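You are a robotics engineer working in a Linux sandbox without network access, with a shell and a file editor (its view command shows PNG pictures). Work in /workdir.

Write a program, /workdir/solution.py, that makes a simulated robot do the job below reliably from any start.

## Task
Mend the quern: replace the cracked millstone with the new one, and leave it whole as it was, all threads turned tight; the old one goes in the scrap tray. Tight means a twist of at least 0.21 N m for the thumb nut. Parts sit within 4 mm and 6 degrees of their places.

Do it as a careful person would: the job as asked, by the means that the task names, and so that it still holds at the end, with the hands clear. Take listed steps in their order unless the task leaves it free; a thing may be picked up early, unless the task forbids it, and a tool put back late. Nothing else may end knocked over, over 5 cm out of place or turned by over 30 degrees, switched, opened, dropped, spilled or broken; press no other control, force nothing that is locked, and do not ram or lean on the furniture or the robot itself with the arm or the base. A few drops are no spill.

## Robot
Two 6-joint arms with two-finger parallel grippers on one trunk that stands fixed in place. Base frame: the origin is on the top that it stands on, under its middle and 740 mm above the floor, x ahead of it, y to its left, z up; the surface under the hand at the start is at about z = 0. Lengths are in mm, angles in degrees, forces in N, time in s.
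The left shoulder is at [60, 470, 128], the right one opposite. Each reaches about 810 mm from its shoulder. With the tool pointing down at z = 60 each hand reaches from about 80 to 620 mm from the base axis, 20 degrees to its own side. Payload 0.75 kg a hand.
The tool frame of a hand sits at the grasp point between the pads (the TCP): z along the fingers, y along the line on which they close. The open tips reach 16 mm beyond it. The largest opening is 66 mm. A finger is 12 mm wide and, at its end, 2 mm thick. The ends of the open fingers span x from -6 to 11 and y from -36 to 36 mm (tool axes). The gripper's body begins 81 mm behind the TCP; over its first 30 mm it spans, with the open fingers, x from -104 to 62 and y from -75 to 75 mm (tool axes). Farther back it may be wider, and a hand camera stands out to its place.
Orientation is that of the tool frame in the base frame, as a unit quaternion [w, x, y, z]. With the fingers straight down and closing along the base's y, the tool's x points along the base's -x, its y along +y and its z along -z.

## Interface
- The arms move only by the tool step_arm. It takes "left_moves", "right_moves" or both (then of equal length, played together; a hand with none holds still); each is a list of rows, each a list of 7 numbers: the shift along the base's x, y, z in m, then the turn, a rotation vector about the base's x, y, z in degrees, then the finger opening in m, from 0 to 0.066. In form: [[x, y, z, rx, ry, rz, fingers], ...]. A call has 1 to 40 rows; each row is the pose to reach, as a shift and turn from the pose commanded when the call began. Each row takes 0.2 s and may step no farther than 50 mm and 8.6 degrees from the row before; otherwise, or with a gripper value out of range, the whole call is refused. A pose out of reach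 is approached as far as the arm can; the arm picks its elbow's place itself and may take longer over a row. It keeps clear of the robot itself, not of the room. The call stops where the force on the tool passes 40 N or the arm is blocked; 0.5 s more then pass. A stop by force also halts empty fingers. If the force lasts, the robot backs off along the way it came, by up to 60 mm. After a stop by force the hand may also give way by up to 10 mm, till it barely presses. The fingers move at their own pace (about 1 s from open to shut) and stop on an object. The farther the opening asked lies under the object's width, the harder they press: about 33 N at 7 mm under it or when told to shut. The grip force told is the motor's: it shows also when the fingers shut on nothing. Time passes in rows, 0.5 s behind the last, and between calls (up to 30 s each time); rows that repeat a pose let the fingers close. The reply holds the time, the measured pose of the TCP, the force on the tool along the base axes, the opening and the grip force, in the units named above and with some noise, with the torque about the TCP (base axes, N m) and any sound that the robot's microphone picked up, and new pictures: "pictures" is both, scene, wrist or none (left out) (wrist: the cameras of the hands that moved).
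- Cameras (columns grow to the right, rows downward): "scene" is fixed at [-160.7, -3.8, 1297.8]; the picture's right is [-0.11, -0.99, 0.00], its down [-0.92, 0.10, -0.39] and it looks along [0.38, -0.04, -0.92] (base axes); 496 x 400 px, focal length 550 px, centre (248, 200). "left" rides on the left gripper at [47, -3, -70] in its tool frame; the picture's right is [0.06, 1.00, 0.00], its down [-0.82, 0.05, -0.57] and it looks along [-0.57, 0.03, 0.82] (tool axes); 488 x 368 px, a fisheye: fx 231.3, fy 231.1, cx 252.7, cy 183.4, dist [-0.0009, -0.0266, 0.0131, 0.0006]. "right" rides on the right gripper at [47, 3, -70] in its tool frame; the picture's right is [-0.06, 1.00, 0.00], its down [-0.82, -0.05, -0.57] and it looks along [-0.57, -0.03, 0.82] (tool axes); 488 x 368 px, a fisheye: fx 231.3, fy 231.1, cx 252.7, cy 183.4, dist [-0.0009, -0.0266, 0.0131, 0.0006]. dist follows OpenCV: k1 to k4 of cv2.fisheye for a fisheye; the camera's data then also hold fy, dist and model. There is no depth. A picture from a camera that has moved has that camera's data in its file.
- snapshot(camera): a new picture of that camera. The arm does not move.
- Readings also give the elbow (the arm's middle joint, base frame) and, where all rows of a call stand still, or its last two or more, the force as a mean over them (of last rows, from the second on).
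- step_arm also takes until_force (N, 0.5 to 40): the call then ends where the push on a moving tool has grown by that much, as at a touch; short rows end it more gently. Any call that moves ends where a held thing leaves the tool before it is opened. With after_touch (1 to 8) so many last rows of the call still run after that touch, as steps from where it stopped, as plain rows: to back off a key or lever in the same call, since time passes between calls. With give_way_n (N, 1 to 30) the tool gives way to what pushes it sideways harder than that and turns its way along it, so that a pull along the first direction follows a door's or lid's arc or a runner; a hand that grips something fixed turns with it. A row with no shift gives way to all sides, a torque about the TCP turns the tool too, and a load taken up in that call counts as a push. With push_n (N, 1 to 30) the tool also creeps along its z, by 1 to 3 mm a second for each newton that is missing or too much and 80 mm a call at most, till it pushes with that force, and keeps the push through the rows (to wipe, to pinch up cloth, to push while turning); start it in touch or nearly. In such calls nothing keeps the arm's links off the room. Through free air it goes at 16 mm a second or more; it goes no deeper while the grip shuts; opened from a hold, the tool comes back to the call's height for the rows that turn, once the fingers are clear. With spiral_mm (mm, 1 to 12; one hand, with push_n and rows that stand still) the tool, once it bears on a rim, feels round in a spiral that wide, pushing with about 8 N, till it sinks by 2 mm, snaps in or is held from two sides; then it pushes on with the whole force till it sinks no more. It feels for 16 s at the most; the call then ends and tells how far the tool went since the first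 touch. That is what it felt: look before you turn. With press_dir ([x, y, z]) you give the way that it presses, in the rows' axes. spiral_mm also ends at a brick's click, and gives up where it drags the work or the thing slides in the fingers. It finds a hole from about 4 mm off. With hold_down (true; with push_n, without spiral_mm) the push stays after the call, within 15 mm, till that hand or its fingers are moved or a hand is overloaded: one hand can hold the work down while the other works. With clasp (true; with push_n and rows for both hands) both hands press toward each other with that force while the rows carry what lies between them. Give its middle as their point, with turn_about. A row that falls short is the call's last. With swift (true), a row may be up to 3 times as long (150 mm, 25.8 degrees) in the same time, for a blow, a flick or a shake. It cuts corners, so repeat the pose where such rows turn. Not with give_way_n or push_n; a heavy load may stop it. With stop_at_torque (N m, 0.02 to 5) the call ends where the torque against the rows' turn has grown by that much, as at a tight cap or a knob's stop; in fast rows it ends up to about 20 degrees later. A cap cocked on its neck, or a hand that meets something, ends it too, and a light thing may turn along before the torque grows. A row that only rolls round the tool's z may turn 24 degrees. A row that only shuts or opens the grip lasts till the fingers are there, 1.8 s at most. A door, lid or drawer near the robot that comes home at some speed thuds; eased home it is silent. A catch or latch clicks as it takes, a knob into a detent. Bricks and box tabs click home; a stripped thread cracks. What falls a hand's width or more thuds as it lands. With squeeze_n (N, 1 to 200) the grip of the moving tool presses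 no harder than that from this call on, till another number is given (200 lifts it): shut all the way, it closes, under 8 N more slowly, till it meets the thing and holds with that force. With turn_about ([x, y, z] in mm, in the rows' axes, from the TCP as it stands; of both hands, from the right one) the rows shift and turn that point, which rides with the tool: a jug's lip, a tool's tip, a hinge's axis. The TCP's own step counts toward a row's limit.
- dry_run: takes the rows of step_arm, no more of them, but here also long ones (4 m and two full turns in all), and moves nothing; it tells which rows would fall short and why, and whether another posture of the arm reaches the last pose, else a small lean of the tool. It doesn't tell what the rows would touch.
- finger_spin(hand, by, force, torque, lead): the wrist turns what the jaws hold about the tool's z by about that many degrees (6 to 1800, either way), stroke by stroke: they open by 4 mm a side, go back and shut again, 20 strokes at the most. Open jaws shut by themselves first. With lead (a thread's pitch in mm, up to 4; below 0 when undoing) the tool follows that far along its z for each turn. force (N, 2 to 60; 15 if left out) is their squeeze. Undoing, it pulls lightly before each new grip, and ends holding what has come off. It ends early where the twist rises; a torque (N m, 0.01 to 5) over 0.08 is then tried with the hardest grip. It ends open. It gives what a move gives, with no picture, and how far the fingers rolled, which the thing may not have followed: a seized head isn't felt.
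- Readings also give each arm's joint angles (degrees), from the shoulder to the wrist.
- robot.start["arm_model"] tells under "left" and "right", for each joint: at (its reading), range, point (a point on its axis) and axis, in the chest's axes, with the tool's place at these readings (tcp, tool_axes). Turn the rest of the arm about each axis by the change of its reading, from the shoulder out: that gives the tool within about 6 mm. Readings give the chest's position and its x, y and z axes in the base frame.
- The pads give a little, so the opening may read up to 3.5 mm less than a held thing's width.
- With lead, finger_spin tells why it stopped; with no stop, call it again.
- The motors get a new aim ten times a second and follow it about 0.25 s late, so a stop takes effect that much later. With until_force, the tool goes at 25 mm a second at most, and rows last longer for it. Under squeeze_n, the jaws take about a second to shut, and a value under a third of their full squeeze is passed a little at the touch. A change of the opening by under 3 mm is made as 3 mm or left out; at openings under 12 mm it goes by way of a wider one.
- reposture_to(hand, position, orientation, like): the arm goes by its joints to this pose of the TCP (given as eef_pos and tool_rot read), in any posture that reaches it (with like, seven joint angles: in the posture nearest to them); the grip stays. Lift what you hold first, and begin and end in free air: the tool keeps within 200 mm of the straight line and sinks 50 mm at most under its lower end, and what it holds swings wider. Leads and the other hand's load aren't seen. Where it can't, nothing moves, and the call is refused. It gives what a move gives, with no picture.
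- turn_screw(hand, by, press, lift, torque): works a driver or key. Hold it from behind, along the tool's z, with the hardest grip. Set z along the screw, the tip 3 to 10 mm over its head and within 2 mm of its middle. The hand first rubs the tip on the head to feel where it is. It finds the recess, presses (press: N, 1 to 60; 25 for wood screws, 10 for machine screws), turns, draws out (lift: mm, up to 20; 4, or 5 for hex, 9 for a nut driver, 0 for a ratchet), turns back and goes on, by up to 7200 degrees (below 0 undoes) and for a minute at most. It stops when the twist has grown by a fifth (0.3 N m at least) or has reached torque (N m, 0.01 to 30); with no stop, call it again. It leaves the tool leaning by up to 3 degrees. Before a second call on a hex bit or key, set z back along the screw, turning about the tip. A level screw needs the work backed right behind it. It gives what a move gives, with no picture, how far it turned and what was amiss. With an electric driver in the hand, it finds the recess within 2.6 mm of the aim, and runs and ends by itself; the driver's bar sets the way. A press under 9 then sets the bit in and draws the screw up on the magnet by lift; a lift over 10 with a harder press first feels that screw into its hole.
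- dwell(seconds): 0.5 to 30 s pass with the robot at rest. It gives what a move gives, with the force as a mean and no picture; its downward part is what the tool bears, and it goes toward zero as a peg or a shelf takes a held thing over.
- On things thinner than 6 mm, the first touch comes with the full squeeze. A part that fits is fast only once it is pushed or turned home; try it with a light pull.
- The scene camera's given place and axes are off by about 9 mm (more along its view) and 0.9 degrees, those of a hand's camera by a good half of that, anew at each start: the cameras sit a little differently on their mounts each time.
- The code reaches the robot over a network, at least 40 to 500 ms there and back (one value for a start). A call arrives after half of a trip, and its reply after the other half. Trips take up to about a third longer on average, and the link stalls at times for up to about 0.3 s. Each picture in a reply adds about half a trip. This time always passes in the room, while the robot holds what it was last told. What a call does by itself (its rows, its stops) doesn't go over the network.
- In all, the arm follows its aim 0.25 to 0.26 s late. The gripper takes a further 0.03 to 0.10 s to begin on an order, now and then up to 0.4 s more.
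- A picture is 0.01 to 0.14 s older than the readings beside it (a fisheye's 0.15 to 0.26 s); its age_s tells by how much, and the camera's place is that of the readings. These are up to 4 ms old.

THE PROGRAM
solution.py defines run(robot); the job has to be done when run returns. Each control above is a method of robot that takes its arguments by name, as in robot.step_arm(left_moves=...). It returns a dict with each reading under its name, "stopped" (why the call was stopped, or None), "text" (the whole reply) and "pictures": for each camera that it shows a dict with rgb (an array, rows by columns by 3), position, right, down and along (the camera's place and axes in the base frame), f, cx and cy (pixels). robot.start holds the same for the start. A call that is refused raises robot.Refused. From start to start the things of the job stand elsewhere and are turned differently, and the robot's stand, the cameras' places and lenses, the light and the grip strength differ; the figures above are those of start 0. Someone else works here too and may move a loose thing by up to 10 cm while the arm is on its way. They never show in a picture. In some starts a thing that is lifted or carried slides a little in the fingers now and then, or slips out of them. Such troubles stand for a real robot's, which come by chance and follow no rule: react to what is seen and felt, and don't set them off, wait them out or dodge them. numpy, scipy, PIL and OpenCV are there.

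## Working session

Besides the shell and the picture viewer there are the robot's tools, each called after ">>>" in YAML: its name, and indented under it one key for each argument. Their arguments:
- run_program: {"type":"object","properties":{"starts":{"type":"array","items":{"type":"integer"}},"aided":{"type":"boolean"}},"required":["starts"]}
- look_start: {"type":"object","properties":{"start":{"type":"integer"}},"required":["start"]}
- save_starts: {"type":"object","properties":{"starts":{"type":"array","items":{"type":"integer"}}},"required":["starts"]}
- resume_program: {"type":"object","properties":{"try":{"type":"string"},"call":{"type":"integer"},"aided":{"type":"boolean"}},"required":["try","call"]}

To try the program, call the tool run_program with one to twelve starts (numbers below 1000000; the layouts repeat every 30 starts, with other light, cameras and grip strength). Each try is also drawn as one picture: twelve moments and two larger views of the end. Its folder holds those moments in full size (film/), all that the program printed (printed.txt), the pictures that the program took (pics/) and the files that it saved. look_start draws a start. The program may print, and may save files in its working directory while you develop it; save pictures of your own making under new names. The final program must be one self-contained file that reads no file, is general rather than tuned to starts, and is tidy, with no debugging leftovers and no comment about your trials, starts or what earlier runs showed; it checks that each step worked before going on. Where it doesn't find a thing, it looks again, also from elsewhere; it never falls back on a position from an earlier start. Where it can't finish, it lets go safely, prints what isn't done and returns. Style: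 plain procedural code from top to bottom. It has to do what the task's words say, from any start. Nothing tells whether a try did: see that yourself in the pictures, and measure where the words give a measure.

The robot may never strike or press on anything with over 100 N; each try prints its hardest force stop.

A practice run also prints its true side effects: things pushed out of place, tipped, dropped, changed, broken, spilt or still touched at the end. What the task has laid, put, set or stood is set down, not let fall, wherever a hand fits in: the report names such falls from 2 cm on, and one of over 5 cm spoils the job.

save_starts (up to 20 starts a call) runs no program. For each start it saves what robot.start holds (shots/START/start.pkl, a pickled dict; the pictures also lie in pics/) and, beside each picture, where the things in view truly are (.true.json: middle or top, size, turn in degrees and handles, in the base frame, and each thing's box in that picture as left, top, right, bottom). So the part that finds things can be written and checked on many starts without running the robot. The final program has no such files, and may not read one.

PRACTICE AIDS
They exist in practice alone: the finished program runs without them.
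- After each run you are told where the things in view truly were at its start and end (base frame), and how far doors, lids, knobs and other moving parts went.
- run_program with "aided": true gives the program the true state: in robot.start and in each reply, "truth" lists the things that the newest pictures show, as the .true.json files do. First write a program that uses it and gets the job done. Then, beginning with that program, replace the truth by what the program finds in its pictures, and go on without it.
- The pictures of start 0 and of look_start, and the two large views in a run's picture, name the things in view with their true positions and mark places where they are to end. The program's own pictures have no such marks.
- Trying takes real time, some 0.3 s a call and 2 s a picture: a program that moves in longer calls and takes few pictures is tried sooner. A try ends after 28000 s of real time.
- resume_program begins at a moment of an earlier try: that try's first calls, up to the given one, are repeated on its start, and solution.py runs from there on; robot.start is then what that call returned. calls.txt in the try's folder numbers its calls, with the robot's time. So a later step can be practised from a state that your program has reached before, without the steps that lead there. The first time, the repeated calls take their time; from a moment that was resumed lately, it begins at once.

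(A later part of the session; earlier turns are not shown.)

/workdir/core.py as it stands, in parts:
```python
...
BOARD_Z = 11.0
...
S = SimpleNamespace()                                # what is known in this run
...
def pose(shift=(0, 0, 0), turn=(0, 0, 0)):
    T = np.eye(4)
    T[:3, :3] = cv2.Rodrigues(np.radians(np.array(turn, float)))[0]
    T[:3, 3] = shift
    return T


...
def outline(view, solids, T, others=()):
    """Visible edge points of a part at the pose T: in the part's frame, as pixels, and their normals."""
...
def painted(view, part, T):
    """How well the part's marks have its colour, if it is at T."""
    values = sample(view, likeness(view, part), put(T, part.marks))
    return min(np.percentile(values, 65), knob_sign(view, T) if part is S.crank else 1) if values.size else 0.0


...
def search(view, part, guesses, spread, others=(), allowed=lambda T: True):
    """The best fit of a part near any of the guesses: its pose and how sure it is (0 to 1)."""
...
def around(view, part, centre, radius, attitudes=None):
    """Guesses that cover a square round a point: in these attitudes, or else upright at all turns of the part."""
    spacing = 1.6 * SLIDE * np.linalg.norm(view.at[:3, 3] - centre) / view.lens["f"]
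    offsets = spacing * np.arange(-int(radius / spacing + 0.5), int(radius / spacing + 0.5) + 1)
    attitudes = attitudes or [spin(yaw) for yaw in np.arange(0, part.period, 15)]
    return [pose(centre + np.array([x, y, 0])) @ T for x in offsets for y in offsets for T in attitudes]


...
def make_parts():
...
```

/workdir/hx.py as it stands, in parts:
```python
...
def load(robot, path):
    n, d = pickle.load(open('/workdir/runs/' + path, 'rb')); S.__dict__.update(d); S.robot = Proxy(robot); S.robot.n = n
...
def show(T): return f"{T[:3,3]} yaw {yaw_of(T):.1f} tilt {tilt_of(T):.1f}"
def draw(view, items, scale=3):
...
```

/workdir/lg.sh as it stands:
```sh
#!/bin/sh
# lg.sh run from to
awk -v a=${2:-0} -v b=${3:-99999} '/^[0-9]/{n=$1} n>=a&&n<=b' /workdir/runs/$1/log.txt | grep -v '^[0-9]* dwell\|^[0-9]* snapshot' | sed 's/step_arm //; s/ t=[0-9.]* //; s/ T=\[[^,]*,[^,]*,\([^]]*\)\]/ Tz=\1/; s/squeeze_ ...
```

```bash
cd /workdir; export OMP_NUM_THREADS=1; cat src/e_calib.py; sh lg.sh 095_start120 0 99 200; python3 vw.py 095_start120
```

```text
# ---------------------------------------------------------------- self-calibration

def finger_pairs(arm, views, mount, reach):
    """Pairs the ends of the open fingers with edges in a blend of the views, where only they stand still."""
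    blend = cv2.GaussianBlur(np.float32(np.percentile([view.rgb for view in views], 70, axis=0)), (0, 0), 0.7)
    found = [segment(*(np.array(FINGER_END) + [0, OPEN / 2, 0]) * [1, side, 1], 30) for side in (-1, 1)]
    P, along = np.vstack([e[0][3:-3] for e in found]), np.vstack([e[1][3:-3] for e in found])
    pixels, normals = pixels_and_normals(views[0].lens, inv(mount), P, along)
    edge, weight = nearest_edges(blend, pixels, normals, reach)
    return P, edge, normals, weight


def robust_step(errors, x, spread, scale):
    """A Gauss-Newton step from x that discounts errors beyond scale and holds x near zero by its spread."""
    error = errors(x)
    J = np.array([errors(x + nudge) - error for nudge in 1e-3 * np.eye(len(x))]).T / 1e-3
    weight = np.ones(len(error))
    for _ in range(12):
        change = -np.linalg.solve(J.T @ (J * weight[:, None]) + np.diag(spread ** -2), J.T @ (weight * error) + x / spread ** 2)
        weight = 1 / (1 + ((error + J @ change) / scale) ** 2)
    return x + change


def adjust(views, fits):
    """Finds the joint offsets and camera mounts of both arms and the quern's pose that explain the views.

    fits holds for each view the quern's pose in that camera's frame."""
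    arms = list(S.arms.values())
    mounts, quern = [arm.mount for arm in arms], S.base.at
    bends = [bend(view.arm, view.q) for view in views]
    spread = np.r_[np.tile([1.5, 1.5, 1.5, 3, 3, 6, 6, 6, 6, 0.5, 0.5, 0.5], 2), 50, 50, 20]

    def unpack(x):
        placed = [step(x[12 * k + 6:12 * k + 12]) @ mount for k, mount in enumerate(mounts)]
        base = quern @ pose((x[24], x[25], 0), (0, 0, x[26]))
        eyes = [forward(view.arm, view.q + x[12 * k:12 * k + 6] + sag)[0] @ placed[k]
                for view, sag in zip(views, bends) for k in [HANDS.index(view.arm.name)]]
        return placed, base, eyes

    def pose_errors(x):
        _, base, eyes = unpack(x)
        return np.ravel([gap(eye @ fit @ up(80), base @ up(80)) * [1, 1, 1, 2, 2, 2] for eye, fit in zip(eyes, fits)])

    def edge_errors(x):
        placed, base, eyes = unpack(x)
        errors = [misfit(view.lens, inv(eye) @ base, p) * p[3] for view, eye, p in zip(views, eyes, pairs)]
        errors += [misfit(own[0].lens, inv(mount), p) * p[3] for own, mount, p in zip(by_arm, placed, tips)]
        return np.concatenate(errors)

    x = np.zeros(27)
    for scale in (6, 3, 2):
        x = robust_step(pose_errors, x, spread, scale)
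    by_arm = [[view for view in views if view.arm is arm] for arm in arms]
    for reach in (7, 6, 4, 3, 2, 2):
        placed, base, eyes = unpack(x)
        for view, eye in zip(views, eyes):
            view.at = eye
        pairs = [match(view, S.whole.solids, base, reach) for view in views]
        tips = [finger_pairs(arm, own, mount, reach + 1) for arm, own, mount in zip(arms, by_arm, placed)]
        x = robust_step(edge_errors, x, spread, reach / 4)
    placed, S.base.at, eyes = unpack(x)
    for k, arm in enumerate(arms):
        arm.offsets, arm.mount = x[12 * k:12 * k + 6], placed[k]
        arm.at = true_pose(arm, arm.q)
    for view, eye in zip(views, eyes):
        view.at = eye
    return [np.mean((abs(misfit(view.lens, inv(view.at) @ S.base.at, p)) < 1) & (p[3] > 0.2)) for view, p in zip(views, pairs)]


def viewpoint(arm, target, lean, roll, swing, distance, height=220):
    """A tool pose that points at the target from at least that distance and height, leaning at least so much."""
    for lean in np.arange(lean, 50, 3):
        T = pose(target) @ spin(swing) @ pose(-target) @ aim(arm, target, lean, roll)
        T = T @ up(-max(distance, (height - target[2]) / -T[2, 2]))
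        if joints_for(arm, T) is not None:
            return T
    return None


def find_quern():
    """The whole quern's rough pose in the scene camera's picture, and that view."""
    for _ in range(3):
        view = photo()
        guesses = around(view, S.whole, np.array([300, 0, BOARD_Z]), 190)
        T, sure = search(view, S.whole, guesses, [30, 30, 0.1, 0.1, 0.1, 10])
        if sure > 0.45:
            return T, view
    raise Stuck("the quern was not found")


def calibrate():
    """Looks at the quern from all round with each hand, and finds where the hands and the quern truly are."""
    for _ in range(3):
        S.base.at, overview = find_quern()
        rough, views, fits = S.base.at, [], []
        guesses = [rough @ pose((x, y, z), (0, 0, yaw)) for x in (-28, 0, 28) for y in (-28, 0, 28)
                   for z in (-14, 0, 14) for yaw in (-7, 0, 7)]
        for arm in S.arms.values():
            for angles in VIEWPOINTS:
                T = viewpoint(arm, put(rough, (0, 0, 90)), *angles)
                if T is None:
                    continue
                glide(arm, T, 35)
                view = photo(arm)
                fit, sure = search(view, S.whole, guesses, [20, 20, 20, 6, 6, 8])
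                if sure > 0.3:
                    views.append(view)
                    fits.append(inv(view.at) @ fit)
            withdraw(arm)
        if min(sum(view.arm is arm for view in views) for arm in S.arms.values()) >= 6:
            shares = adjust(views, fits)
            if np.sort(shares)[1] > 0.45:
                S.scene_fix = pose(S.base.at[:3, 3] - rough[:3, 3]) @ S.scene_fix
                return views, shares
    raise Stuck("the hands could not be calibrated on the quern")


1 l rows=18 at=[259.8 486.5 261.2] tilt=[-0.4 -0.7] j7=23.8 F=[2.8, 0.5, 2.0] Tz= 0.01 w=65.9/0.1
2 l rows=10 at=[235. 618.3 245. ] tilt=[-1.1 0.6] j7=-0.4 F=[-2.1, -2.2, -1.7] Tz= 0.02 w=65.9/0.1
3 reposture_tohand=left l rows=0 at=[236.2 621.5 242.4] tilt=[-0.6 0.9] j7=-0.4 F=[-0.5, -0.1, 1.4] Tz= -0.01 w=65.9/0.0
4 r rows=16 at=[ 290.2 -440.3 256.6] tilt=[ 0.9 -0.5] j7=-0.5 F=[3.0, 0.7, 2.0] Tz= 0.0 w=65.9/0.0
5 reposture_tohand=right r rows=0 at=[ 288.3 -440.3 251. ] tilt=[-0. 0.] j7=-0.4 F=[2.1, -0.2, 1.1] Tz= 0.02 w=65.9/0.0
 Traceback (most recent call last):
 File "solution.py", line 16, in run
 prepare(Proxy(robot)); take_off_nut(); save('1')
 ~~~~~~~^^^^^^^^^^^^^^
 File "/workdir/core.py", line 1615, in prepare
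 calibrate()
 ~~~~~~~~~^^
 File "/workdir/core.py", line 789, in calibrate
 S.base.at, overview = find_quern()
 ~~~~~~~~~~^^
 File "/workdir/core.py", line 783, in find_quern
 raise Stuck("the quern was not found")
core.Stuck: the quern was not found

 calls 11 real 59 cpu 24
[(7, 's'), (9, 's'), (11, 's')]
```

```bash
cd /workdir; export OMP_NUM_THREADS=1; sh lg.sh 095_start121 150 999 420;  python3 vw.py 095_start121 | cut -c 300-
```

```text
150 l rows=9 at=[319.3 53.7 151.5] tilt=[-0.5 -0.5] j7=0.4 F=[-0.5, 0.4, -1.7] Tz= -0.03 w=44.3/0.0
151 l rows=9 at=[319.4 53. 152.1] tilt=[-0.6 -0.4] j7=-159.5 F=[1.5, -1.7, -1.3] Tz= -0.02 w=44.3/0.1
152 l rows=2 at=[319.2 53.6 148.2] tilt=[-0. -0.1] j7=-159.9 F=[-1.1, 3.0, -1.0] Tz= -0.02 w=44.3/0.0
 quern seen 0.81 [319.2 52.9 10.6] yaw -72.7 tilt 0.0
 thumb nut seen 0.89 [319.3 53. 129.2] yaw -72.7 tilt 0.0 change [ 0.1 0.1 1.3 -0. -0. -0. ]
155squeeze_n=20 l rows=2 at=[318.9 53.3 148.1] tilt=[ 0. -0.] j7=-159.7 F=[-1.9, 3.5, 0.1] Tz= 0.0 w=28.9/18.6
156 l rows=8 at=[319.9 52.4 148.8] tilt=[-0.3 -0.3] j7=-0.4 F=[-0.7, 0.5, 2.2] Tz= -0.04 w=28.7/17.6
157 l rows=8 at=[319.4 53.5 149.2] tilt=[ 0.1 -0.1] j7=159.5 F=[-1.7, 2.1, 2.8] Tz= -0.06 w=28.5/17.3
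 stroke from 6.379402954889457
158 l rows=2 at=[319.4 53.4 149.1] tilt=[ 0.1 -0.1] j7=159.7 F=[-2.9, 3.8, -0.4] Tz= 0.02 w=44.5/0.2
159 l rows=8 at=[318.6 53.8 146.5] tilt=[0.1 0. ] j7=0.3 F=[-0.6, 1.8, -0.7] Tz= 0.0 w=44.5/0.1
160 l rows=8 at=[318.2 53.7 146.8] tilt=[0.3 0. ] j7=-159.4 F=[0.3, -0.3, 1.0] Tz= 0.01 w=44.5/0.1
161 l rows=2 at=[318.7 53.3 147.4] tilt=[0.3 0. ] j7=-159.7 F=[-2.2, 2.9, -1.4] Tz= 0.04 w=44.5/0.1
162 l rows=2 at=[319.8 53. 151.3] tilt=[-0.4 -0.2] j7=-159.7 F=[2.9, -4.5, 0.8] Tz= -0.03 w=44.5/0.1
163 l rows=2 at=[319.3 53.3 151.3] tilt=[-0.2 -0. ] j7=-159.7 F=[-2.5, 3.9, 0.2] Tz= -0.01 w=44.5/0.1
164 l rows=2 at=[318.9 53.4 149.8] tilt=[0. 0.1] j7=-159.7 F=[-1.7, 2.5, -0.2] Tz= -0.03 w=44.5/0.1
 quern seen 0.84 [319. 53. 10.7] yaw -72.8 tilt 0.0
 thumb nut seen 0.92 [319.1 53.1 130.5] yaw -72.8 tilt 0.0 change [ 0.1 0.1 1.3 -0. -0. -0. ]
167squeeze_n=20 l rows=2 at=[319. 53.2 148.5] tilt=[0.4 0.4] j7=-159.7 F=[0.0, 0.3, 6.5] Tz= 0.0 w=29.1/17.4
168 l rows=8 at=[320. 52.2 149.2] tilt=[0.1 0. ] j7=-0.0 F=[-0.9, 3.0, -0.2] Tz= -0.02 w=29.1/17.3
169 l rows=8 at=[319.7 53.1 149.5] tilt=[0.3 0. ] j7=159.9 F=[-1.2, 1.2, 3.5] Tz= -0.02 w=29.1/17.5
 stroke from 7.671349429140676
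170 l rows=4 at=[319.1 53.4 156.5] tilt=[0.4 0.3] j7=160.1 F=[-1.9, 1.2, -2.9] Tz= 0.0 w=29.1/17.5
171 l rows=3 at=[318.9 53. 167.1] tilt=[0.4 0.3] j7=160.2 F=[-0.1, 0.6, -3.0] Tz= 0.01 w=29.1/17.9
172 l rows=4 at=[319.3 53.2 181.2] tilt=[0.2 0.1] j7=160.2 F=[-0.3, 0.6, -2.3] Tz= 0.0 w=29.1/17.6
 thumb nut seen 0.92 [319.3 52.9 164. ] yaw -113.0 tilt 0.3 change [ 0. -0.1 0.5 0. -0. 0. ]
175 l rows=2 at=[319.3 53.2 200. ] tilt=[0.4 0.3] j7=160.2 F=[-2.5, 4.6, -1.6] Tz= -0.01 w=30.0/0.1
176 l rows=21 at=[319. 53.4 198.5] tilt=[0.5 0.4] j7=159.3 F=[2.3, -3.7, 2.7] Tz= 0.04 w=0.0/0.1 STOPPED stopped in row 1 (left hand): the held thing left the tool; the commanded pose is now the measured one
 CHECKPOINT fall176 176
177 l rows=2 at=[319. 53.4 198.4] tilt=[0.5 0.4] j7=159.3 F=[1.5, -3.1, 1.0] Tz= -0.01 w=52.1/0.0
178 l rows=3 at=[319.1 53.4 232.5] tilt=[0.1 0.1] j7=159.3 F=[-3.4, 4.9, -3.2] Tz= 0.0 w=52.1/0.0
179 l rows=18 at=[317.5 53.3 230. ] tilt=[-0.1 0.4] j7=51.6 F=[2.6, -4.6, 0.9] Tz= 0.0 w=52.1/0.0
180 l rows=10 at=[319.5 53.7 220.3] tilt=[0.5 0.2] j7=-2.9 F=[4.1, -5.7, 2.9] Tz= 0.0 w=52.1/0.2
 quern seen 0.87 [319.9 53.3 10.8] yaw -72.8 tilt 0.0
 likeliest [('0.45', '[315.2 49.3 127.2] yaw -72.8 tilt 0.1'), ('0.00', '[326.5 34. 87.4] yaw -0.0 tilt 0.2'), ('0.63', '[316.4 49.2 130.4] yaw -89.0 tilt 21.2'), ('0.84', '[318.5 52.3 133.9] yaw -50.3 tilt 57.6'), ('0.89', '[275.1 46.5 49.4] yaw -90.0 tilt 82.4')]
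 fetched thumb nut [275.1 46.5 49.4] yaw -90.0 tilt 82.4 False
 set_right [(np.float64(inf), 'left', 30), (np.float64(inf), 'right', 30)]
 Traceback (most recent call last):
 File "solution.py", line 16, in run
 prepare(Proxy(robot)); take_off_nut(); save('1')
 ~~~~~~~~~~~~^^
 File "/workdir/core.py", line 1780, in take_off_nut
 park(arm, S.nut, nut_place)
 ~~~~^^^^^^^^^^^^^^^^^^^^^^^
 File "/workdir/core.py", line 1751, in park
 shift(arm, part, goal, deliver)
 ~~~~~^^^^^^^^^^^^^^^^^^^^^^^^^^
 File "/workdir/core.py", line 1718, in shift
 set_right(part)
 ~~~~~~~~~^^^^^^
 File "/workdir/core.py", line 1677, in set_right
 raise Stuck(f"the {part.name} cannot be taken from where it lies")
core.Stuck: the thumb nut cannot be taken from where it lies

 calls 182 real 595 cpu 40
02, 'l'), (116, 'l'), (129, 'l'), (140, 'l'), (145, 'l'), (154, 'l'), (166, 'l'), (174, 'l'), (182, 'l')]
```

```bash
cd /workdir; export OMP_NUM_THREADS=1; cat > t23.py <<'E'
from hx import *
class R: f=sys.stdout
V=pickle.load(open('runs/095_start120/views.pkl','rb')); v=V[0]; make_parts(); S.robot=R
print(v.at[:3,3])
guesses = around(v, S.whole, np.array([300, 0, BOARD_Z]), 190)
T,s=search(v, S.whole, guesses, [30, 30, 0.1, 0.1, 0.1, 10]); print(show(T),s,painted(v,S.whole,T))
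T2,s=search(v, S.whole, [pose((311,-5,11),(0,0,-48))], [30, 30, 0.1, 0.1, 0.1, 10]); print(show(T2),s,painted(v,S.whole,T2))
a=draw(v,[(outline(v,S.whole.solids,T)[1],(0,255,0))],2)
V=pickle.load(open('runs/095_start121/views.pkl','rb')); v=V[-1]
b=draw(v,[],2)
cv2.imwrite('v/a.png',np.hstack([a[:736],b]))
E
python3 t23.py
```

```text
[-313.8  530.7  341.4]
[335.9 -29.4  11. ] yaw -48.3 tilt 0.0 0.42596927 0.654177100725408
[335.5 -29.5  11. ] yaw -48.0 tilt 0.0 0.40519872 0.5851965724749513
```

View /workdir/v/a.png

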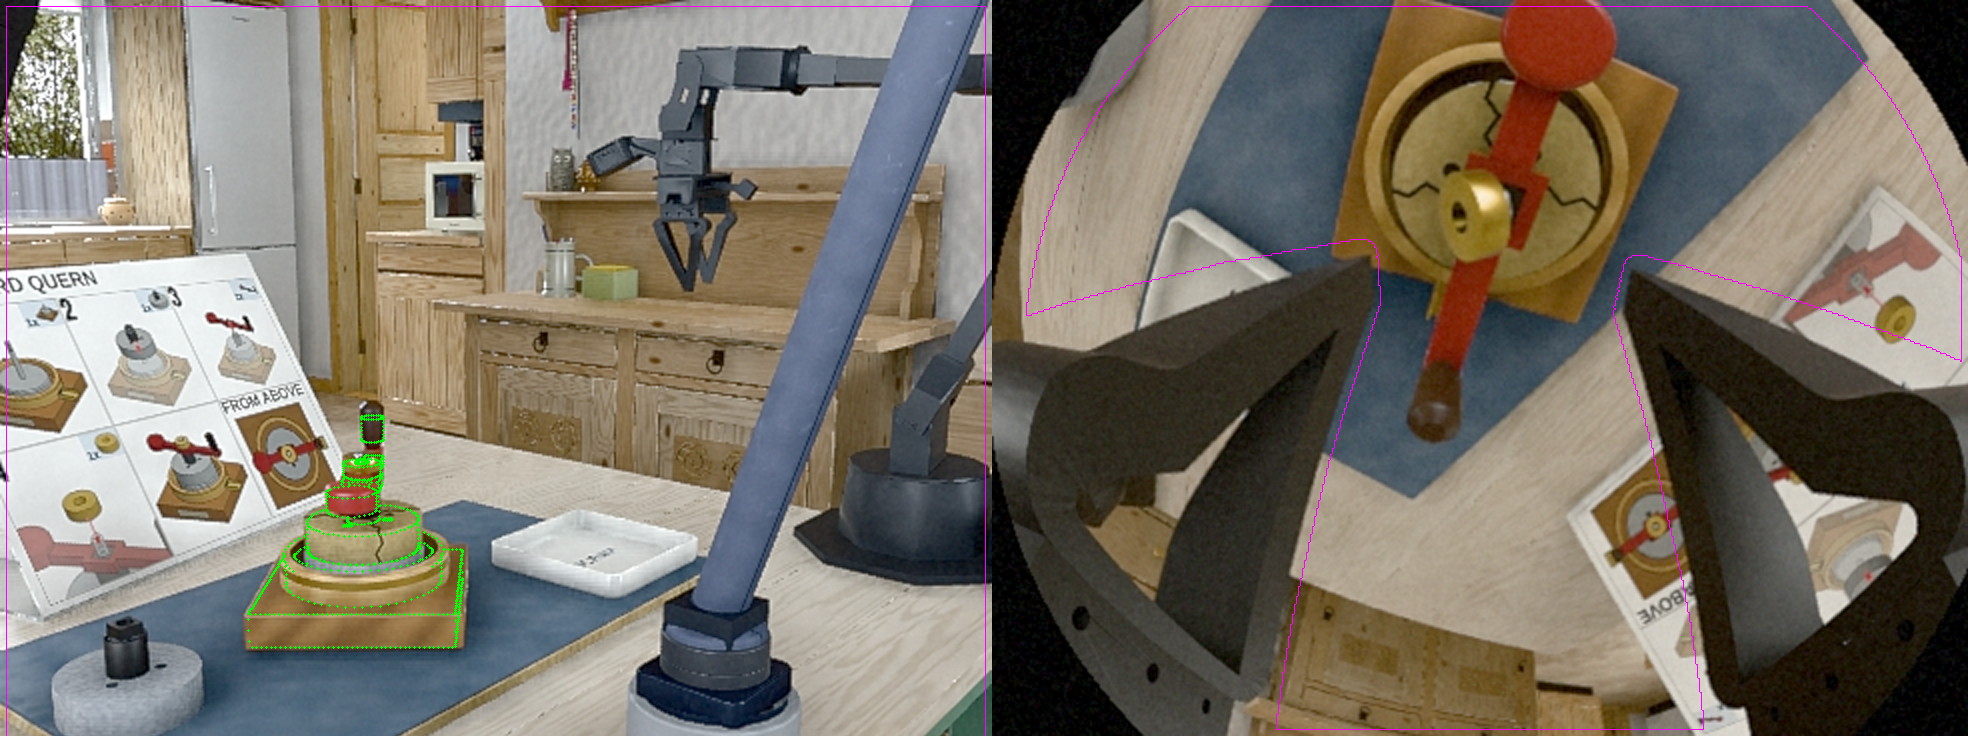

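```bash
cd /workdir; export OMP_NUM_THREADS=1; sh lg.sh 095_start122 294 999 150 | grep -v 'rows=[23] ' | head -70; echo; sh lg.sh 095_start123 209 999 150 | grep -v 'rows=[23] ' | head -60;  python3 vw.py 095_start122 | cut -c 600-;  python3 vw.py 095_start123 | cut -c 450-
```

```text
 CHECKPOINT fall294 294
297 l rows=14 at=[308.7 101.8 224.4] tilt=[-0.1 -0.6] j7=2.3 F=[3.9, -6.0, 2.0] Tz= 0.01 w=52.6/0.0
 quern seen 0.88 [306.7 62.7 10.9] yaw -107.2 tilt 0.0
 likeliest [('0.47', '[293.4 192.2 8.6] yaw 3.0 tilt 2.8'), ('0.68', '[294.6 185.1 27.9] yaw 2.5 tilt 95.4'), ('0.36', '[301.2 207. 24.9] yaw 177.7 ti
 fetched crank [294.6 185.1 27.9] yaw 2.5 tilt 95.4 False
 set_right [(np.float64(inf), 'left', 30), (109, 'left', 19.4), (121, 'left', 9), (np.float64(inf), 'right', 30), (np.float64(inf), 'right', 19.4), (n
300 l rows=16 at=[288.1 439.3 253.7] tilt=[ 0. -1.1] j7=2.3 F=[3.1, 0.2, 2.6] Tz= 0.0 w=52.6/0.0
303 l rows=19 at=[371. 232.5 114.5] tilt=[-5.1 2.8] j7=-52.7 F=[-3.3, 2.9, -0.4] Tz= -0.01 w=52.6/0.0
 crank seen 0.66 [296.5 186.6 33.3] yaw 2.9 tilt 118.8 change [ 1.9 1.5 5.3 -23.3 -2.8 1.1]
306 l rows=5 at=[373.8 226.7 61.1] tilt=[-14. 0.9] j7=-62.8 F=[0.5, -0.4, 2.1] Tz= -0.01 w=52.6/0.1
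 crank seen 0.66 [296.3 186.3 25.6] yaw 1.6 tilt 91.2 change [-0.1 0.4 -6.4 27.6 1.9 -1.8]
309 l rows=6 at=[375.7 222.1 113.1] tilt=[-1.3 3.9] j7=-51.0 F=[-3.1, 1.9, -0.7] Tz= 0.0 w=52.6/0.1
 crank seen 0.66 [296.3 186.1 31.7] yaw 2.5 tilt 113.8 change [ -0.8 -0.6 5.7 -22.5 -2.8 2.4]
312 l rows=5 at=[373.2 223.2 60.4] tilt=[-8.8 2.4] j7=-57.4 F=[0.0, 0.2, 0.8] Tz= -0.04 w=52.6/0.0
 crank seen 0.72 [296.1 186.1 25.7] yaw 1.4 tilt 89.8 change [-0.4 0.7 -4.7 24. 0.9 -1.6]
315 l rows=5 at=[376.1 219.5 114.7] tilt=[-0.2 3.8] j7=-50.0 F=[-3.5, 2.1, -0.7] Tz= 0.02 w=52.6/0.1
 crank seen 0.64 [296.4 185.7 30.9] yaw 2.3 tilt 112.0 change [ 0.2 -0.3 5.5 -22.1 -2.4 2.4]
318 l rows=5 at=[374.4 220.7 61.6] tilt=[-7.2 3.2] j7=-56.2 F=[0.9, -1.0, 0.6] Tz= -0.03 w=52.6/0.1
 crank seen 0.71 [296.3 186.1 25.6] yaw 1.6 tilt 89.2 change [-0.2 1. -4.1 22.9 0.4 -1.3]
321 l rows=4 at=[375.8 218.4 114.8] tilt=[0.6 4. ] j7=-49.6 F=[-3.5, 3.0, -1.3] Tz= -0.01 w=52.6/0.0
 crank seen 0.60 [296.3 187.6 27.5] yaw 1.7 tilt 95.9 change [-0.2 1.8 2.3 -6.7 -1.8 1. ]
324 l rows=5 at=[375.1 224.8 72. ] tilt=[-5.9 1.7] j7=-54.5 F=[4.1, -4.2, -0.1] Tz= -0.04 w=52.6/0.1
 crank seen 0.66 [296.1 186.7 26.5] yaw 1.4 tilt 92.3 change [-0.8 -1.2 -1.7 3.6 0.7 -0.4]
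327 l rows=6 at=[372.5 220.8 36.4] tilt=[-2.6 2.9] j7=-51.9 F=[0.1, 0.0, 0.9] Tz= 0.04 w=52.6/0.0
 crank seen 0.55 [297.4 175.2 27.3] yaw 4.2 tilt 107.0 change [ 1.2 -11.5 0.8 -14.6 -3.3 3.4]
331 l rows=4 at=[370.7 222.6 69.8] tilt=[-2.3 3.5] j7=-51.9 F=[0.3, -0.1, -2.4] Tz= 0.04 w=52.6/0.1
 crank seen 0.59 [296.2 186.9 26.4] yaw 1.7 tilt 89.7 change [-6.3 5.2 -6.7 17.1 3.5 -3.5]
335 l rows=5 at=[377.7 216.9 69.6] tilt=[0.1 3.1] j7=-50.0 F=[0.5, 0.1, 2.2] Tz= 0.03 w=52.6/0.0
 crank seen 0.69 [296.3 185.7 24.9] yaw 1.4 tilt 88.5 change [-0. -0.7 -0.4 1.2 -0.1 0.2]
338 l rows=6 at=[372. 218.4 35.8] tilt=[1.3 4. ] j7=-49.2 F=[0.2, -0.5, 1.2] Tz= -0.03 w=52.6/0.1
 crank seen 0.51 [296.4 182.7 21. ] yaw 1.2 tilt 78.3 change [-0.2 -3.1 -4.1 10.2 -0.1 -0.6]
343 l rows=4 at=[371.7 217.6 69.2] tilt=[1.9 4.4] j7=-49.2 F=[0.4, 0.6, -2.5] Tz= 0.02 w=52.6/0.1
344 l rows=5 at=[371.3 218. 169.9] tilt=[1.7 4.2] j7=-48.6 F=[1.1, -0.2, -2.3] Tz= 0.03 w=52.6/0.1
346 l rows=5 at=[383.3 223.1 120.8] tilt=[-3.4 4.6] j7=-54.3 F=[-0.4, -0.7, 1.8] Tz= -0.01 w=52.6/0.1
 crank seen 0.64 [295.9 186.4 24.8] yaw 1.2 tilt 90.5 change [ -4.5 0.6 0.3 -12.2 -1.2 1.3]
349 l rows=5 at=[373.5 221.5 64.9] tilt=[-0.9 3.8] j7=-50.8 F=[0.5, 0.1, 2.0] Tz= 0.03 w=52.6/0.1
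 crank seen 0.68 [296.1 185.9 25.3] yaw 1.4 tilt 89.2 change [-0.3 -1. -0.4 1.4 0.1 0.2]
352 l rows=5 at=[370.8 219.3 34.9] tilt=[0.9 3.6] j7=-49.4 F=[0.9, -0.2, 1.9] Tz= 0.01 w=52.6/0.1
 crank seen 0.54 [296.4 187.4 26.9] yaw 0.9 tilt 91.6 change [ 0.1 1.5 1.6 -2.4 -0.5 -0.2]
 crank seen 0.55 [297.1 178. 29.5] yaw 3.3 tilt 109.2 change [ 1.5 -8.8 3.3 -17.5 -3.2 2.9]
362 l rows=4 at=[370.1 224.9 68.4] tilt=[-1.6 3.8] j7=-51.6 F=[-0.1, 1.0, -2.8] Tz= 0.01 w=52.6/0.1
 Traceback (most recent call last):
 File "solution.py", line 19, in run
 armed[0]=True; take_off_crank(); say('PARKED',k,show(S.crank.at),'real',round(time.time()-t0))
 ~~~~~~~~~~~~~~^^
 File "/workdir/core.py", line 1784, in take_off_crank
 park(nearest_arm(S.base), S.crank, S.crank_place)
 ~~~~^^^^^^^^^^^^^^^^^^^^^^^^^^^^^^^^^^^^^^^^^^^^^
 File "/workdir/core.py", line 1751, in park
 shift(arm, part, goal, deliver)
 ~~~~~^^^^^^^^^^^^^^^^^^^^^^^^^^
 File "/workdir/core.py", line 1718, in shift
 set_right(part)
 ~~~~~~~~~^^^^^^
 File "/workdir/core.py", line 1682, in set_right
 if pick(arm, part, lambda: part.at):
 ~~~~^^^^^^^^^^^^^^^^^^^^^^^^^^^^
 File "/workdir/core.py", line 1344, in pick
 raise Stuck(f"the {part.name} could not be gripped")
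core.Stuck: the crank could not be gripped

 calls 362 real 1096 cpu 144

 CHECKPOINT fall209 209
211 l rows=10 at=[358.5 50.6 215.8] tilt=[0.4 6.9] j7=-39.4 F=[-4.0, 5.8, -2.5] Tz= 0.06 w=52.5/0.0
212 l rows=13 at=[326.3 48.1 222.4] tilt=[-0.5 0.3] j7=1.9 F=[4.3, -7.1, 3.2] Tz= -0.01 w=52.5/0.1
 quern seen 0.86 [297.6 43.1 11. ] yaw -96.6 tilt 0.0
 likeliest [('0.74', '[499.1 46.5 3.2] yaw -101.8 tilt 1.1'), ('0.43', '[475.5 45.3 30.8] yaw -105.1 tilt 114.2'), ('0.45', '[482.3 48.4 19.1] yaw -10
 fetched crank [499.1 46.5 3.2] yaw -101.8 tilt 1.1 False
215 l rows=18 at=[437.3 49.8 185.8] tilt=[-12.1 -1.1] j7=77.0 F=[-5.6, 6.3, -2.8] Tz= 0.0 w=52.5/0.1
216 l rows=11 at=[498.8 49.9 167. ] tilt=[-18.9 -4.1] j7=120.8 F=[-6.9, 4.3, -1.7] Tz= -0.02 w=52.5/0.1
217 l rows=9 at=[501.3 48.2 107.7] tilt=[-15.1 -0.2] j7=121.0 F=[-6.3, 4.9, -1.8] Tz= 0.02 w=52.5/0.0
 crank seen 0.80 [503.5 45.1 0.3] yaw -100.3 tilt 1.1 change [ 4.3 -1.4 -2.8 -0.1 0.6 1.6]
220 l rows=18 at=[501.7 45.2 103.8] tilt=[-17.1 0.4] j7=13.3 F=[-3.1, 1.3, -1.6] Tz= 0.06 w=52.5/0.1
221 l rows=13 at=[503.4 43.7 103.7] tilt=[-18.5 1. ] j7=-58.8 F=[2.8, -2.5, 0.3] Tz= -0.01 w=52.5/0.0
222 l rows=5 at=[503. 42.9 41.5] tilt=[-16.9 3.4] j7=-60.6 F=[-7.8, 5.8, -0.7] Tz= 0.06 w=52.5/0.2
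 crank seen 0.76 [503.7 45.6 -0.2] yaw -100.4 tilt 1.0 change [ 0.2 0.5 -0.5 1.2 0.9 -0.1]
225 l rows=4 at=[503.7 43.5 28.1] tilt=[-16.1 3.8] j7=-60.4 F=[-1.3, 2.6, 7.0] Tz= -0.1 w=52.9/0.7
 crank seen 0.77 [504. 45.4 -0.4] yaw -100.3 tilt 0.5 change [ 0.3 -0.2 -0.2 -0. -0.5 0.1]
 crank seen 0.76 [503.8 45.5 -0.7] yaw -100.4 tilt 0.7 change [-0.2 0.1 -0.4 0. 0.2 -0.2]
 crank seen 0.75 [503.8 45.4 -0.9] yaw -100.4 tilt 0.7 change [ 0. -0. -0.2 -0. 0. 0.1]
 crank seen 0.75 [503.9 45.6 -0.8] yaw -100.3 tilt 0.6 change [ 0. 0.2 0.1 0.1 -0.1 0.1]
241 l rows=7 at=[504.5 43.5 55.4] tilt=[-15.4 3.3] j7=-58.1 F=[-7.8, 5.8, 0.1] Tz= 0.04 w=52.5/0.1
242 l rows=10 at=[502.9 42.2 86.7] tilt=[-20.4 3.3] j7=-60.5 F=[5.3, -4.5, -1.6] Tz= 0.05 w=52.5/0.1
 crank seen 0.78 [503.5 45.2 0.1] yaw -100.3 tilt 0.6 change [-0.4 -0.4 0.9 0.2 -0.1 -0. ]
245 l rows=4 at=[503.4 43.6 51.1] tilt=[-19.4 3.9] j7=-61.8 F=[-2.7, 1.8, 0.9] Tz= -0.04 w=52.5/0.2
 crank seen 0.82 [503.8 45.7 0.2] yaw -100.4 tilt 1.1 change [ 0.4 0.5 0.1 -0. 0.6 -0.1]
248 l rows=5 at=[503.9 43.2 28.8] tilt=[-19.7 4.2] j7=-62.7 F=[1.4, 0.4, 8.3] Tz= -0.03 w=52.9/1.3
 crank seen 0.78 [504.1 45.4 -0.6] yaw -100.3 tilt 0.6 change [ 0.3 -0.4 -0.8 -0.3 -0.5 0.1]
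 crank seen 0.78 [504.1 45.3 -0.7] yaw -100.2 tilt 0.4 change [ 0. -0.1 -0.1 0. -0.2 0.1]
 crank seen 0.76 [504.2 45.3 -0.6] yaw -100.2 tilt 0.5 change [ 0. 0. 0.1 -0.1 0.1 -0. ]
 crank seen 0.78 [504.2 45.3 -0.6] yaw -100.3 tilt 0.5 change [ 0. 0. 0. 0.1 0.1 -0. ]
265 l rows=5 at=[503.9 42.6 55.7] tilt=[-19.8 4.4] j7=-60.8 F=[-1.9, 1.7, -2.3] Tz= 0.04 w=52.5/0.1
266 l rows=6 at=[504. 43.6 104.2] tilt=[-21.3 2.2] j7=-60.1 F=[3.7, -2.9, -0.8] Tz= -0.04 w=52.5/0.1
 crank seen 0.84 [503.6 45.3 0.3] yaw -100.4 tilt 0.6 change [-0.6 -0. 1. 0.2 0.1 -0.2]
269 l rows=5 at=[503.6 41.5 49.7] tilt=[-19.7 4. ] j7=-61.7 F=[-6.2, 4.9, -0.7] Tz= 0.04 w=52.5/0.1
 crank seen 0.75 [503.7 45.9 0.2] yaw -100.5 tilt 1.3 change [ 0.1 0.6 -0.2 0. 0.6 -0. ]
272 l rows=5 at=[502.9 42.3 28.6] tilt=[-19.6 4.3] j7=-62.8 F=[3.1, -1.0, 5.5] Tz= -0.04 w=52.5/0.3
 crank seen 0.73 [503.8 45.5 -0.5] yaw -100.4 tilt 0.5 change [ 0.1 -0.5 -0.7 -0.2 -0.7 0.1]
 crank seen 0.77 [503.8 45.4 -0.7] yaw -100.3 tilt 0.5 change [-0. -0.1 -0.1 0.1 -0. 0.1]
 crank seen 0.71 [503.7 45.5 -0.5] yaw -100.4 tilt 1.0 change [-0.1 0.1 0.1 0.2 0.4 -0.1]
 crank seen 0.73 [503.7 45.6 -0.5] yaw -100.3 tilt 0.6 change [ 0. 0.1 0. -0.2 -0.3 0. ]
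290 l rows=5 at=[502.5 42.7 57.1] tilt=[-20. 5.1] j7=-60.7 F=[1.7, -0.9, -2.1] Tz= 0.02 w=52.5/0.0
291 l rows=6 at=[504.3 44.6 102.1] tilt=[-21.1 2.7] j7=-60.0 F=[1.7, -0.6, -2.6] Tz= 0.01 w=52.5/0.2
 crank seen 0.85 [503.5 45.2 0.2] yaw -100.4 tilt 0.8 change [-0.3 -0.4 0.7 0.2 0.1 -0.1]
294 l rows=5 at=[505.9 42.4 55.3] tilt=[-19.9 3.3] j7=-61.9 F=[1.2, -0.6, 1.5] Tz= -0.06 w=52.5/0.1
 crank seen 0.75 [504.1 45.7 -0. ] yaw -100.4 tilt 0.6 change [ 0.6 0.5 -0.2 -0.1 -0.2 0. ]
297 l rows=5 at=[504.6 43. 28.8] tilt=[-19.9 4. ] j7=-63.0 F=[3.0, -1.1, 12.1] Tz= -0.13 w=53.0/1.9
 crank seen 0.79 [504. 45.4 -0.6] yaw -100.4 tilt 0.5 change [-0. -0.3 -0.6 -0.2 0. -0. ]
 crank seen 0.77 [503.9 45.5 -0.6] yaw -100.3 tilt 0.6 change [-0.1 0.1 0. 0.1 0.1 0.1]
 crank seen 0.76 [503.9 45.2 -0.7] yaw -100.4 tilt 0.8 change [-0. -0.3 -0.2 -0.1 0.1 -0.1]
 crank seen 0.77 [503.9 45.5 -0.6] yaw -100.3 tilt 0.7 change [ 0. 0.3 0.1 0. -0.1 0.1]
310 l rows=5 at=[504.3 44.7 59.1] tilt=[-19.3 4.3] j7=-60.7 F=[1.2, -0.3, -1.2] Tz= -0.01 w=52.5/0.1
311 l rows=6 at=[505.4 42.9 104.5] tilt=[-21.3 2.1] j7=-60.0 F=[9.2, -6.3, 0.7] Tz= 0.01 w=52.5/0.1
 crank seen 0.79 [503.7 45.2 0.2] yaw -100.4 tilt 0.8 change [-0.3 -0.3 0.9 0.1 0.1 -0.1]
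314 l rows=5 at=[501.3 44.4 46.2] tilt=[-19.3 4.8] j7=-61.8 F=[-2.9, 1.8, 0.3] Tz= 0.0 w=52.5/0.1
 crank seen 0.81 [503.9 45.7 0.1] yaw -100.3 tilt 1.0 change [ 0.2 0.5 -0.1 0.3 0.1 0.1]
317 l rows=4 at=[504.6 41.7 28.8] tilt=[-19.7 4.3] j7=-62.7 F=[0.8, 0.3, 5.5] Tz= -0.05 w=52.5/0.2
 crank seen 0.75 [503.9 45.4 -0.4] yaw -100.4 tilt 0.7 change [ 0.1 -0.2 -0.6 -0.3 -0.2 -0.1]
 crank seen 0.78 [504. 45.3 -0.6] yaw -100.3 tilt 0.5 change [ 0. -0.2 -0.2 -0.3 -0.2 0.1]
 crank seen 0.78 [503.9 45.3 -0.6] yaw -100.3 tilt 0.5 change [-0.1 0. -0. 0.1 0. -0.1]
 crank seen 0.79 [504.1 45.3 -0.8] yaw -100.3 tilt 0.4 change [ 0.2 0. -0.2 0.1 -0.1 -0. ]
333 l rows=5 at=[505. 42.4 67.5] tilt=[-20.3 3.5] j7=-60.5 F=[-2.0, 1.6, -1.5] Tz= 0.02 w=52.5/0.0
(276, 'l'), (279, 'l'), (282, 'l'), (286, 'l'), (291, 'l'), (299, 'l'), (302, 's'), (305, 'l'), (308, 'l'), (311, 'l'), (314, 'l'), (317, 'l'), (320, 'l'), (323, 'l'), (326, 'l'), (330, 'l'), (334, 'l'), (337, 'l'), (342, 'l'), (348, 'l'), (351, 'l'), (357, 'l'), (361, 'l')]
'l'), (214, 'l'), (219, 'l'), (224, 'l'), (229, 'l'), (233, 'l'), (237, 'l'), (240, 'l'), (244, 'l'), (247, 'l'), (252, 'l'), (256, 'l'), (260, 'l'), (264, 'l'), (268, 'l'), (271, 'l'), (277, 'l'), (281, 'l'), (285, 'l'), (289, 'l'), (293, 'l'), (296, 'l'), (300, 'l'), (303, 'l'), (306, 'l'), (309, 'l'), (313, 'l'), (316, 'l'), (321, 'l'), (325, 'l'), (328, 'l'), (332, 'l'), (336, 'l'), (339, 'l'), (344, 'l'), (348, 'l'), (351, 'l'), (354, 'l')]
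```

```bash
cd /workdir; export OMP_NUM_THREADS=1; sh lg.sh 095_start125 334 999 140 | grep -v 'rows=[2345] ' | head -100;  python3 vw.py 095_start125 | cut -c 750-
```

```text
 CHECKPOINT fall334 334
 quern seen 0.86 [354.3 -45. 11.1] yaw -72.4 tilt 0.0
 likeliest [('0.35', '[ 403.8 -224. 12.8] yaw -16.2 tilt 2.0'), ('0.00', '[ 429.5 -231.8 39.6] yaw -17.1 tilt 111.3'), ('0.37', '[ 414.7 -21
340 r rows=19 at=[ 287.9 -438.4 257.4] tilt=[ 0.6 -1.5] j7=3.5 F=[2.8, -0.3, 2.1] Tz= -0.01 w=52.5/0.0
 likeliest [('0.52', '[ 395.4 -222. 11. ] yaw -19.7 tilt 0.0'), ('0.86', '[ 393.9 -221.5 26.5] yaw -19.7 tilt 92.3'), ('0.85', '[ 393.8 -221
343 r rows=19 at=[ 391.3 -224.8 158.3] tilt=[-0.2 0.5] j7=3.1 F=[-2.4, -2.5, 0.0] Tz= 0.04 w=52.5/0.1
 likeliest [('0.39', '[ 394.5 -215.2 10.1] yaw -18.7 tilt 1.7'), ('0.60', '[ 396.5 -223.5 27.2] yaw -18.9 tilt 93.6'), ('0.59', '[ 396.5 -22
 fetched crank [ 396.5 -223.5 27.2] yaw -18.9 tilt 93.6 False
 set_right [(np.float64(inf), 'left', 30), (np.float64(inf), 'left', 19.4), (np.float64(inf), 'left', 9), (np.float64(inf), 'right', 30), (1
347 r rows=10 at=[ 290.6 -439.1 258.2] tilt=[-0. -1.6] j7=3.6 F=[3.4, -0.3, 0.8] Tz= -0.02 w=52.5/0.1
350 r rows=24 at=[ 484.5 -213. 113.3] tilt=[-2.8 4.7] j7=-36.3 F=[-5.7, -3.7, -1.6] Tz= -0.02 w=52.5/0.0
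 crank seen 0.68 [ 397.8 -225.5 28.7] yaw -18.7 tilt 91.5 change [ 1.3 -2. 1.5 1.9 -1. 0.1]
 crank seen 0.60 [ 398.8 -223.2 28. ] yaw -18.5 tilt 82.4 change [ 1.8 2. 1.9 10.6 3. -0.8]
 crank seen 0.56 [ 398.2 -225. 26.9] yaw -18.8 tilt 93.0 change [ 5.6 -4.3 1.2 -9.8 3.8 1.1]
 crank seen 0.68 [ 398.1 -225.6 29.2] yaw -18.8 tilt 91.4 change [ 1.1 -1. 2.2 1.2 -1.4 0.2]
 crank seen 0.57 [ 398.9 -223.3 28.6] yaw -19.1 tilt 83.0 change [ 1.6 1.9 2.6 8.5 -1. -1. ]
 crank seen 0.58 [ 399.1 -222.5 26.5] yaw -19.7 tilt 78.2 change [ 3.4 -0.8 1.6 3.9 -3.5 -0.7]
 crank seen 0.56 [ 398. -224.6 25.3] yaw -19.2 tilt 93.4 change [ -1.8 -2.6 1.1 -14.9 3.4 0.7]
 crank seen 0.67 [ 397.8 -225.6 28.9] yaw -18.9 tilt 92.0 change [-2.3 0.5 1.8 1.2 -1. 0.1]
 crank seen 0.56 [ 399. -222.9 26.6] yaw -18.8 tilt 83.4 change [ 2.1 2.4 0.3 9.5 1.3 -0.8]
 crank seen 0.57 [ 398.1 -225.3 26.9] yaw -18.9 tilt 92.9 change [ 2.5 -3.8 1.6 -9. 3.2 1. ]
 crank seen 0.69 [ 398.2 -225.9 29.1] yaw -18.7 tilt 91.3 change [ 1.2 -1. 2.1 1.4 -1.3 0.3]
 crank seen 0.57 [ 399. -223. 27.5] yaw -18.7 tilt 82.8 change [ 1.6 2.5 1.6 9.7 2.1 -0.9]
 crank seen 0.51 [ 394.3 -221.4 27.6] yaw -19.0 tilt 79.5 change [ 0.2 -0.4 2.2 3.7 0.6 -0. ]
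 crank seen 0.54 [ 398.4 -225.2 26.8] yaw -18.7 tilt 92.7 change [ 8.6 -6.4 2. -12.4 4.6 1.8]
 crank seen 0.67 [ 397.9 -225.5 29.1] yaw -18.8 tilt 93.0 change [ 0.8 -0.7 2.2 -0.4 -0.4 0.2]
 crank seen 0.66 [ 398.2 -225.6 27.8] yaw -19.0 tilt 92.1 change [ 0.9 -0.5 0.9 0.9 -0.4 -0.2]
423 r rows=6 at=[ 481.3 -214.9 36.4] tilt=[-0.9 3.5] j7=-37.2 F=[1.2, 0.5, 1.1] Tz= 0.01 w=52.5/0.0
 crank seen 0.56 [ 397.9 -225.1 26.8] yaw -19.0 tilt 93.4 change [ 0.4 0.3 0.4 -1.1 1. 0. ]
 crank seen 0.68 [ 396.9 -224.9 58.6] yaw -18.5 tilt 87.4 change [-0.4 -0.1 -1. 6.8 1.2 0.1]
 tip at [304. 116. 18.7] yaw 18.0 tilt 30.0 hand [373.6 147.4 54.7] yaw -75.4 tilt 124.7
433 r rows=11 at=[ 480.5 -215.6 230.3] tilt=[-0.7 3.4] j7=-36.2 F=[-6.9, -3.8, -4.9] Tz= 0.0 w=19.6/33.1
434 r rows=18 at=[387.5 95.1 222.7] tilt=[51.1 12.8] j7=-61.9 F=[-5.5, -6.8, -4.0] Tz= 0.07 w=19.6/32.9
435 r rows=9 at=[373.6 148.6 222.2] tilt=[59.7 16.6] j7=-63.3 F=[-5.6, -6.2, -3.5] Tz= 0.08 w=19.6/32.6
436 r rows=12 at=[373.1 148.5 80. ] tilt=[53.4 14.7] j7=-71.1 F=[-6.3, -7.8, -1.2] Tz= -0.06 w=19.6/32.7
445 r rows=7 at=[386. 112.7 78.4] tilt=[53.4 14.4] j7=-78.9 F=[5.9, 6.6, -1.6] Tz= -0.06 w=39.6/0.0
 CHECKPOINT fall445 445
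449 r rows=14 at=[287. 80.5 181.1] tilt=[15. -5.8] j7=3.8 F=[-0.5, -0.7, -2.5] Tz= 0.0 w=51.6/0.1
 likeliest [('0.74', '[295.2 143.3 10.2] yaw 9.1 tilt 0.8'), ('0.00', '[304.2 131.7 47.9] yaw -164.1 tilt 115.5'), ('0.29', '[302.8 129.8 22
 fetched crank [295.2 143.3 10.2] yaw 9.1 tilt 0.8 False
454 r rows=18 at=[ 292.7 -195.1 247.6] tilt=[ 7.2 -9.4] j7=19.4 F=[2.8, 2.7, 0.3] Tz= 0.0 w=51.6/0.1
455 r rows=11 at=[ 287.5 -439.9 258.5] tilt=[ 0.4 -1.8] j7=3.7 F=[2.4, 1.0, 1.6] Tz= -0.01 w=51.6/0.1
458 l rows=23 at=[371.8 155.3 130.9] tilt=[0.7 1.3] j7=-18.7 F=[-3.2, 2.8, -1.6] Tz= 0.02 w=52.0/0.0
 crank seen 0.73 [298.5 143.4 12.8] yaw 9.4 tilt 0.4 change [ 3.4 0.1 2.6 -0.6 -0.2 0.3]
 ^^^^^^^^^^^^^^^^^^^^^^^^^^^^^^^^^^^^^^^^^^^^^
 File "/workdir/core.py", line 1751, in park
 shift(arm, part, goal, deliver)
 ~~~~~^^^^^^^^^^^^^^^^^^^^^^^^^^
 File "/workdir/core.py", line 1720, in shift
 rearrange(arm, part, place())
 ~~~~~~~~~^^^^^^^^^^^^^^^^^^^^
 File "/workdir/core.py", line 1706, in rearrange
 park(nearest_arm(part), part, free_places(overview(), arm)[part is S.nut])
 ~~~~^^^^^^^^^^^^^^^^^^^^^^^^^^^^^^^^^^^^^^^^^^^^^^^^^^^^^^^^^^^^^^^^^^^^^^
 File "/workdir/core.py", line 1751, in park
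 shift(arm, part, goal, deliver)
 ~~~~~^^^^^^^^^^^^^^^^^^^^^^^^^^
 File "/workdir/core.py", line 1720, in shift
 rearrange(arm, part, place())
 ~~~~~~~~~^^^^^^^^^^^^^^^^^^^^
 File "/workdir/core.py", line 1700, in rearrange
 raise Stuck(f"the {part.name} cannot be taken from where it lies")
core.Stuck: the crank cannot be taken from where it lies

 calls 460 real 1271 cpu 214
'), (339, 'r'), (342, 's'), (345, 'r'), (349, 's'), (352, 'r'), (355, 'r'), (363, 'r'), (368, 'r'), (371, 'r'), (376, 'r'), (380, 'r'), (385, 'r'), (388, 'r'), (393, 'r'), (398, 'r'), (401, 'r'), (409, 'r'), (414, 'r'), (419, 'r'), (422, 'r'), (426, 'r'), (432, 'r'), (452, 'r'), (457, 's'), (460, 'l')]
```

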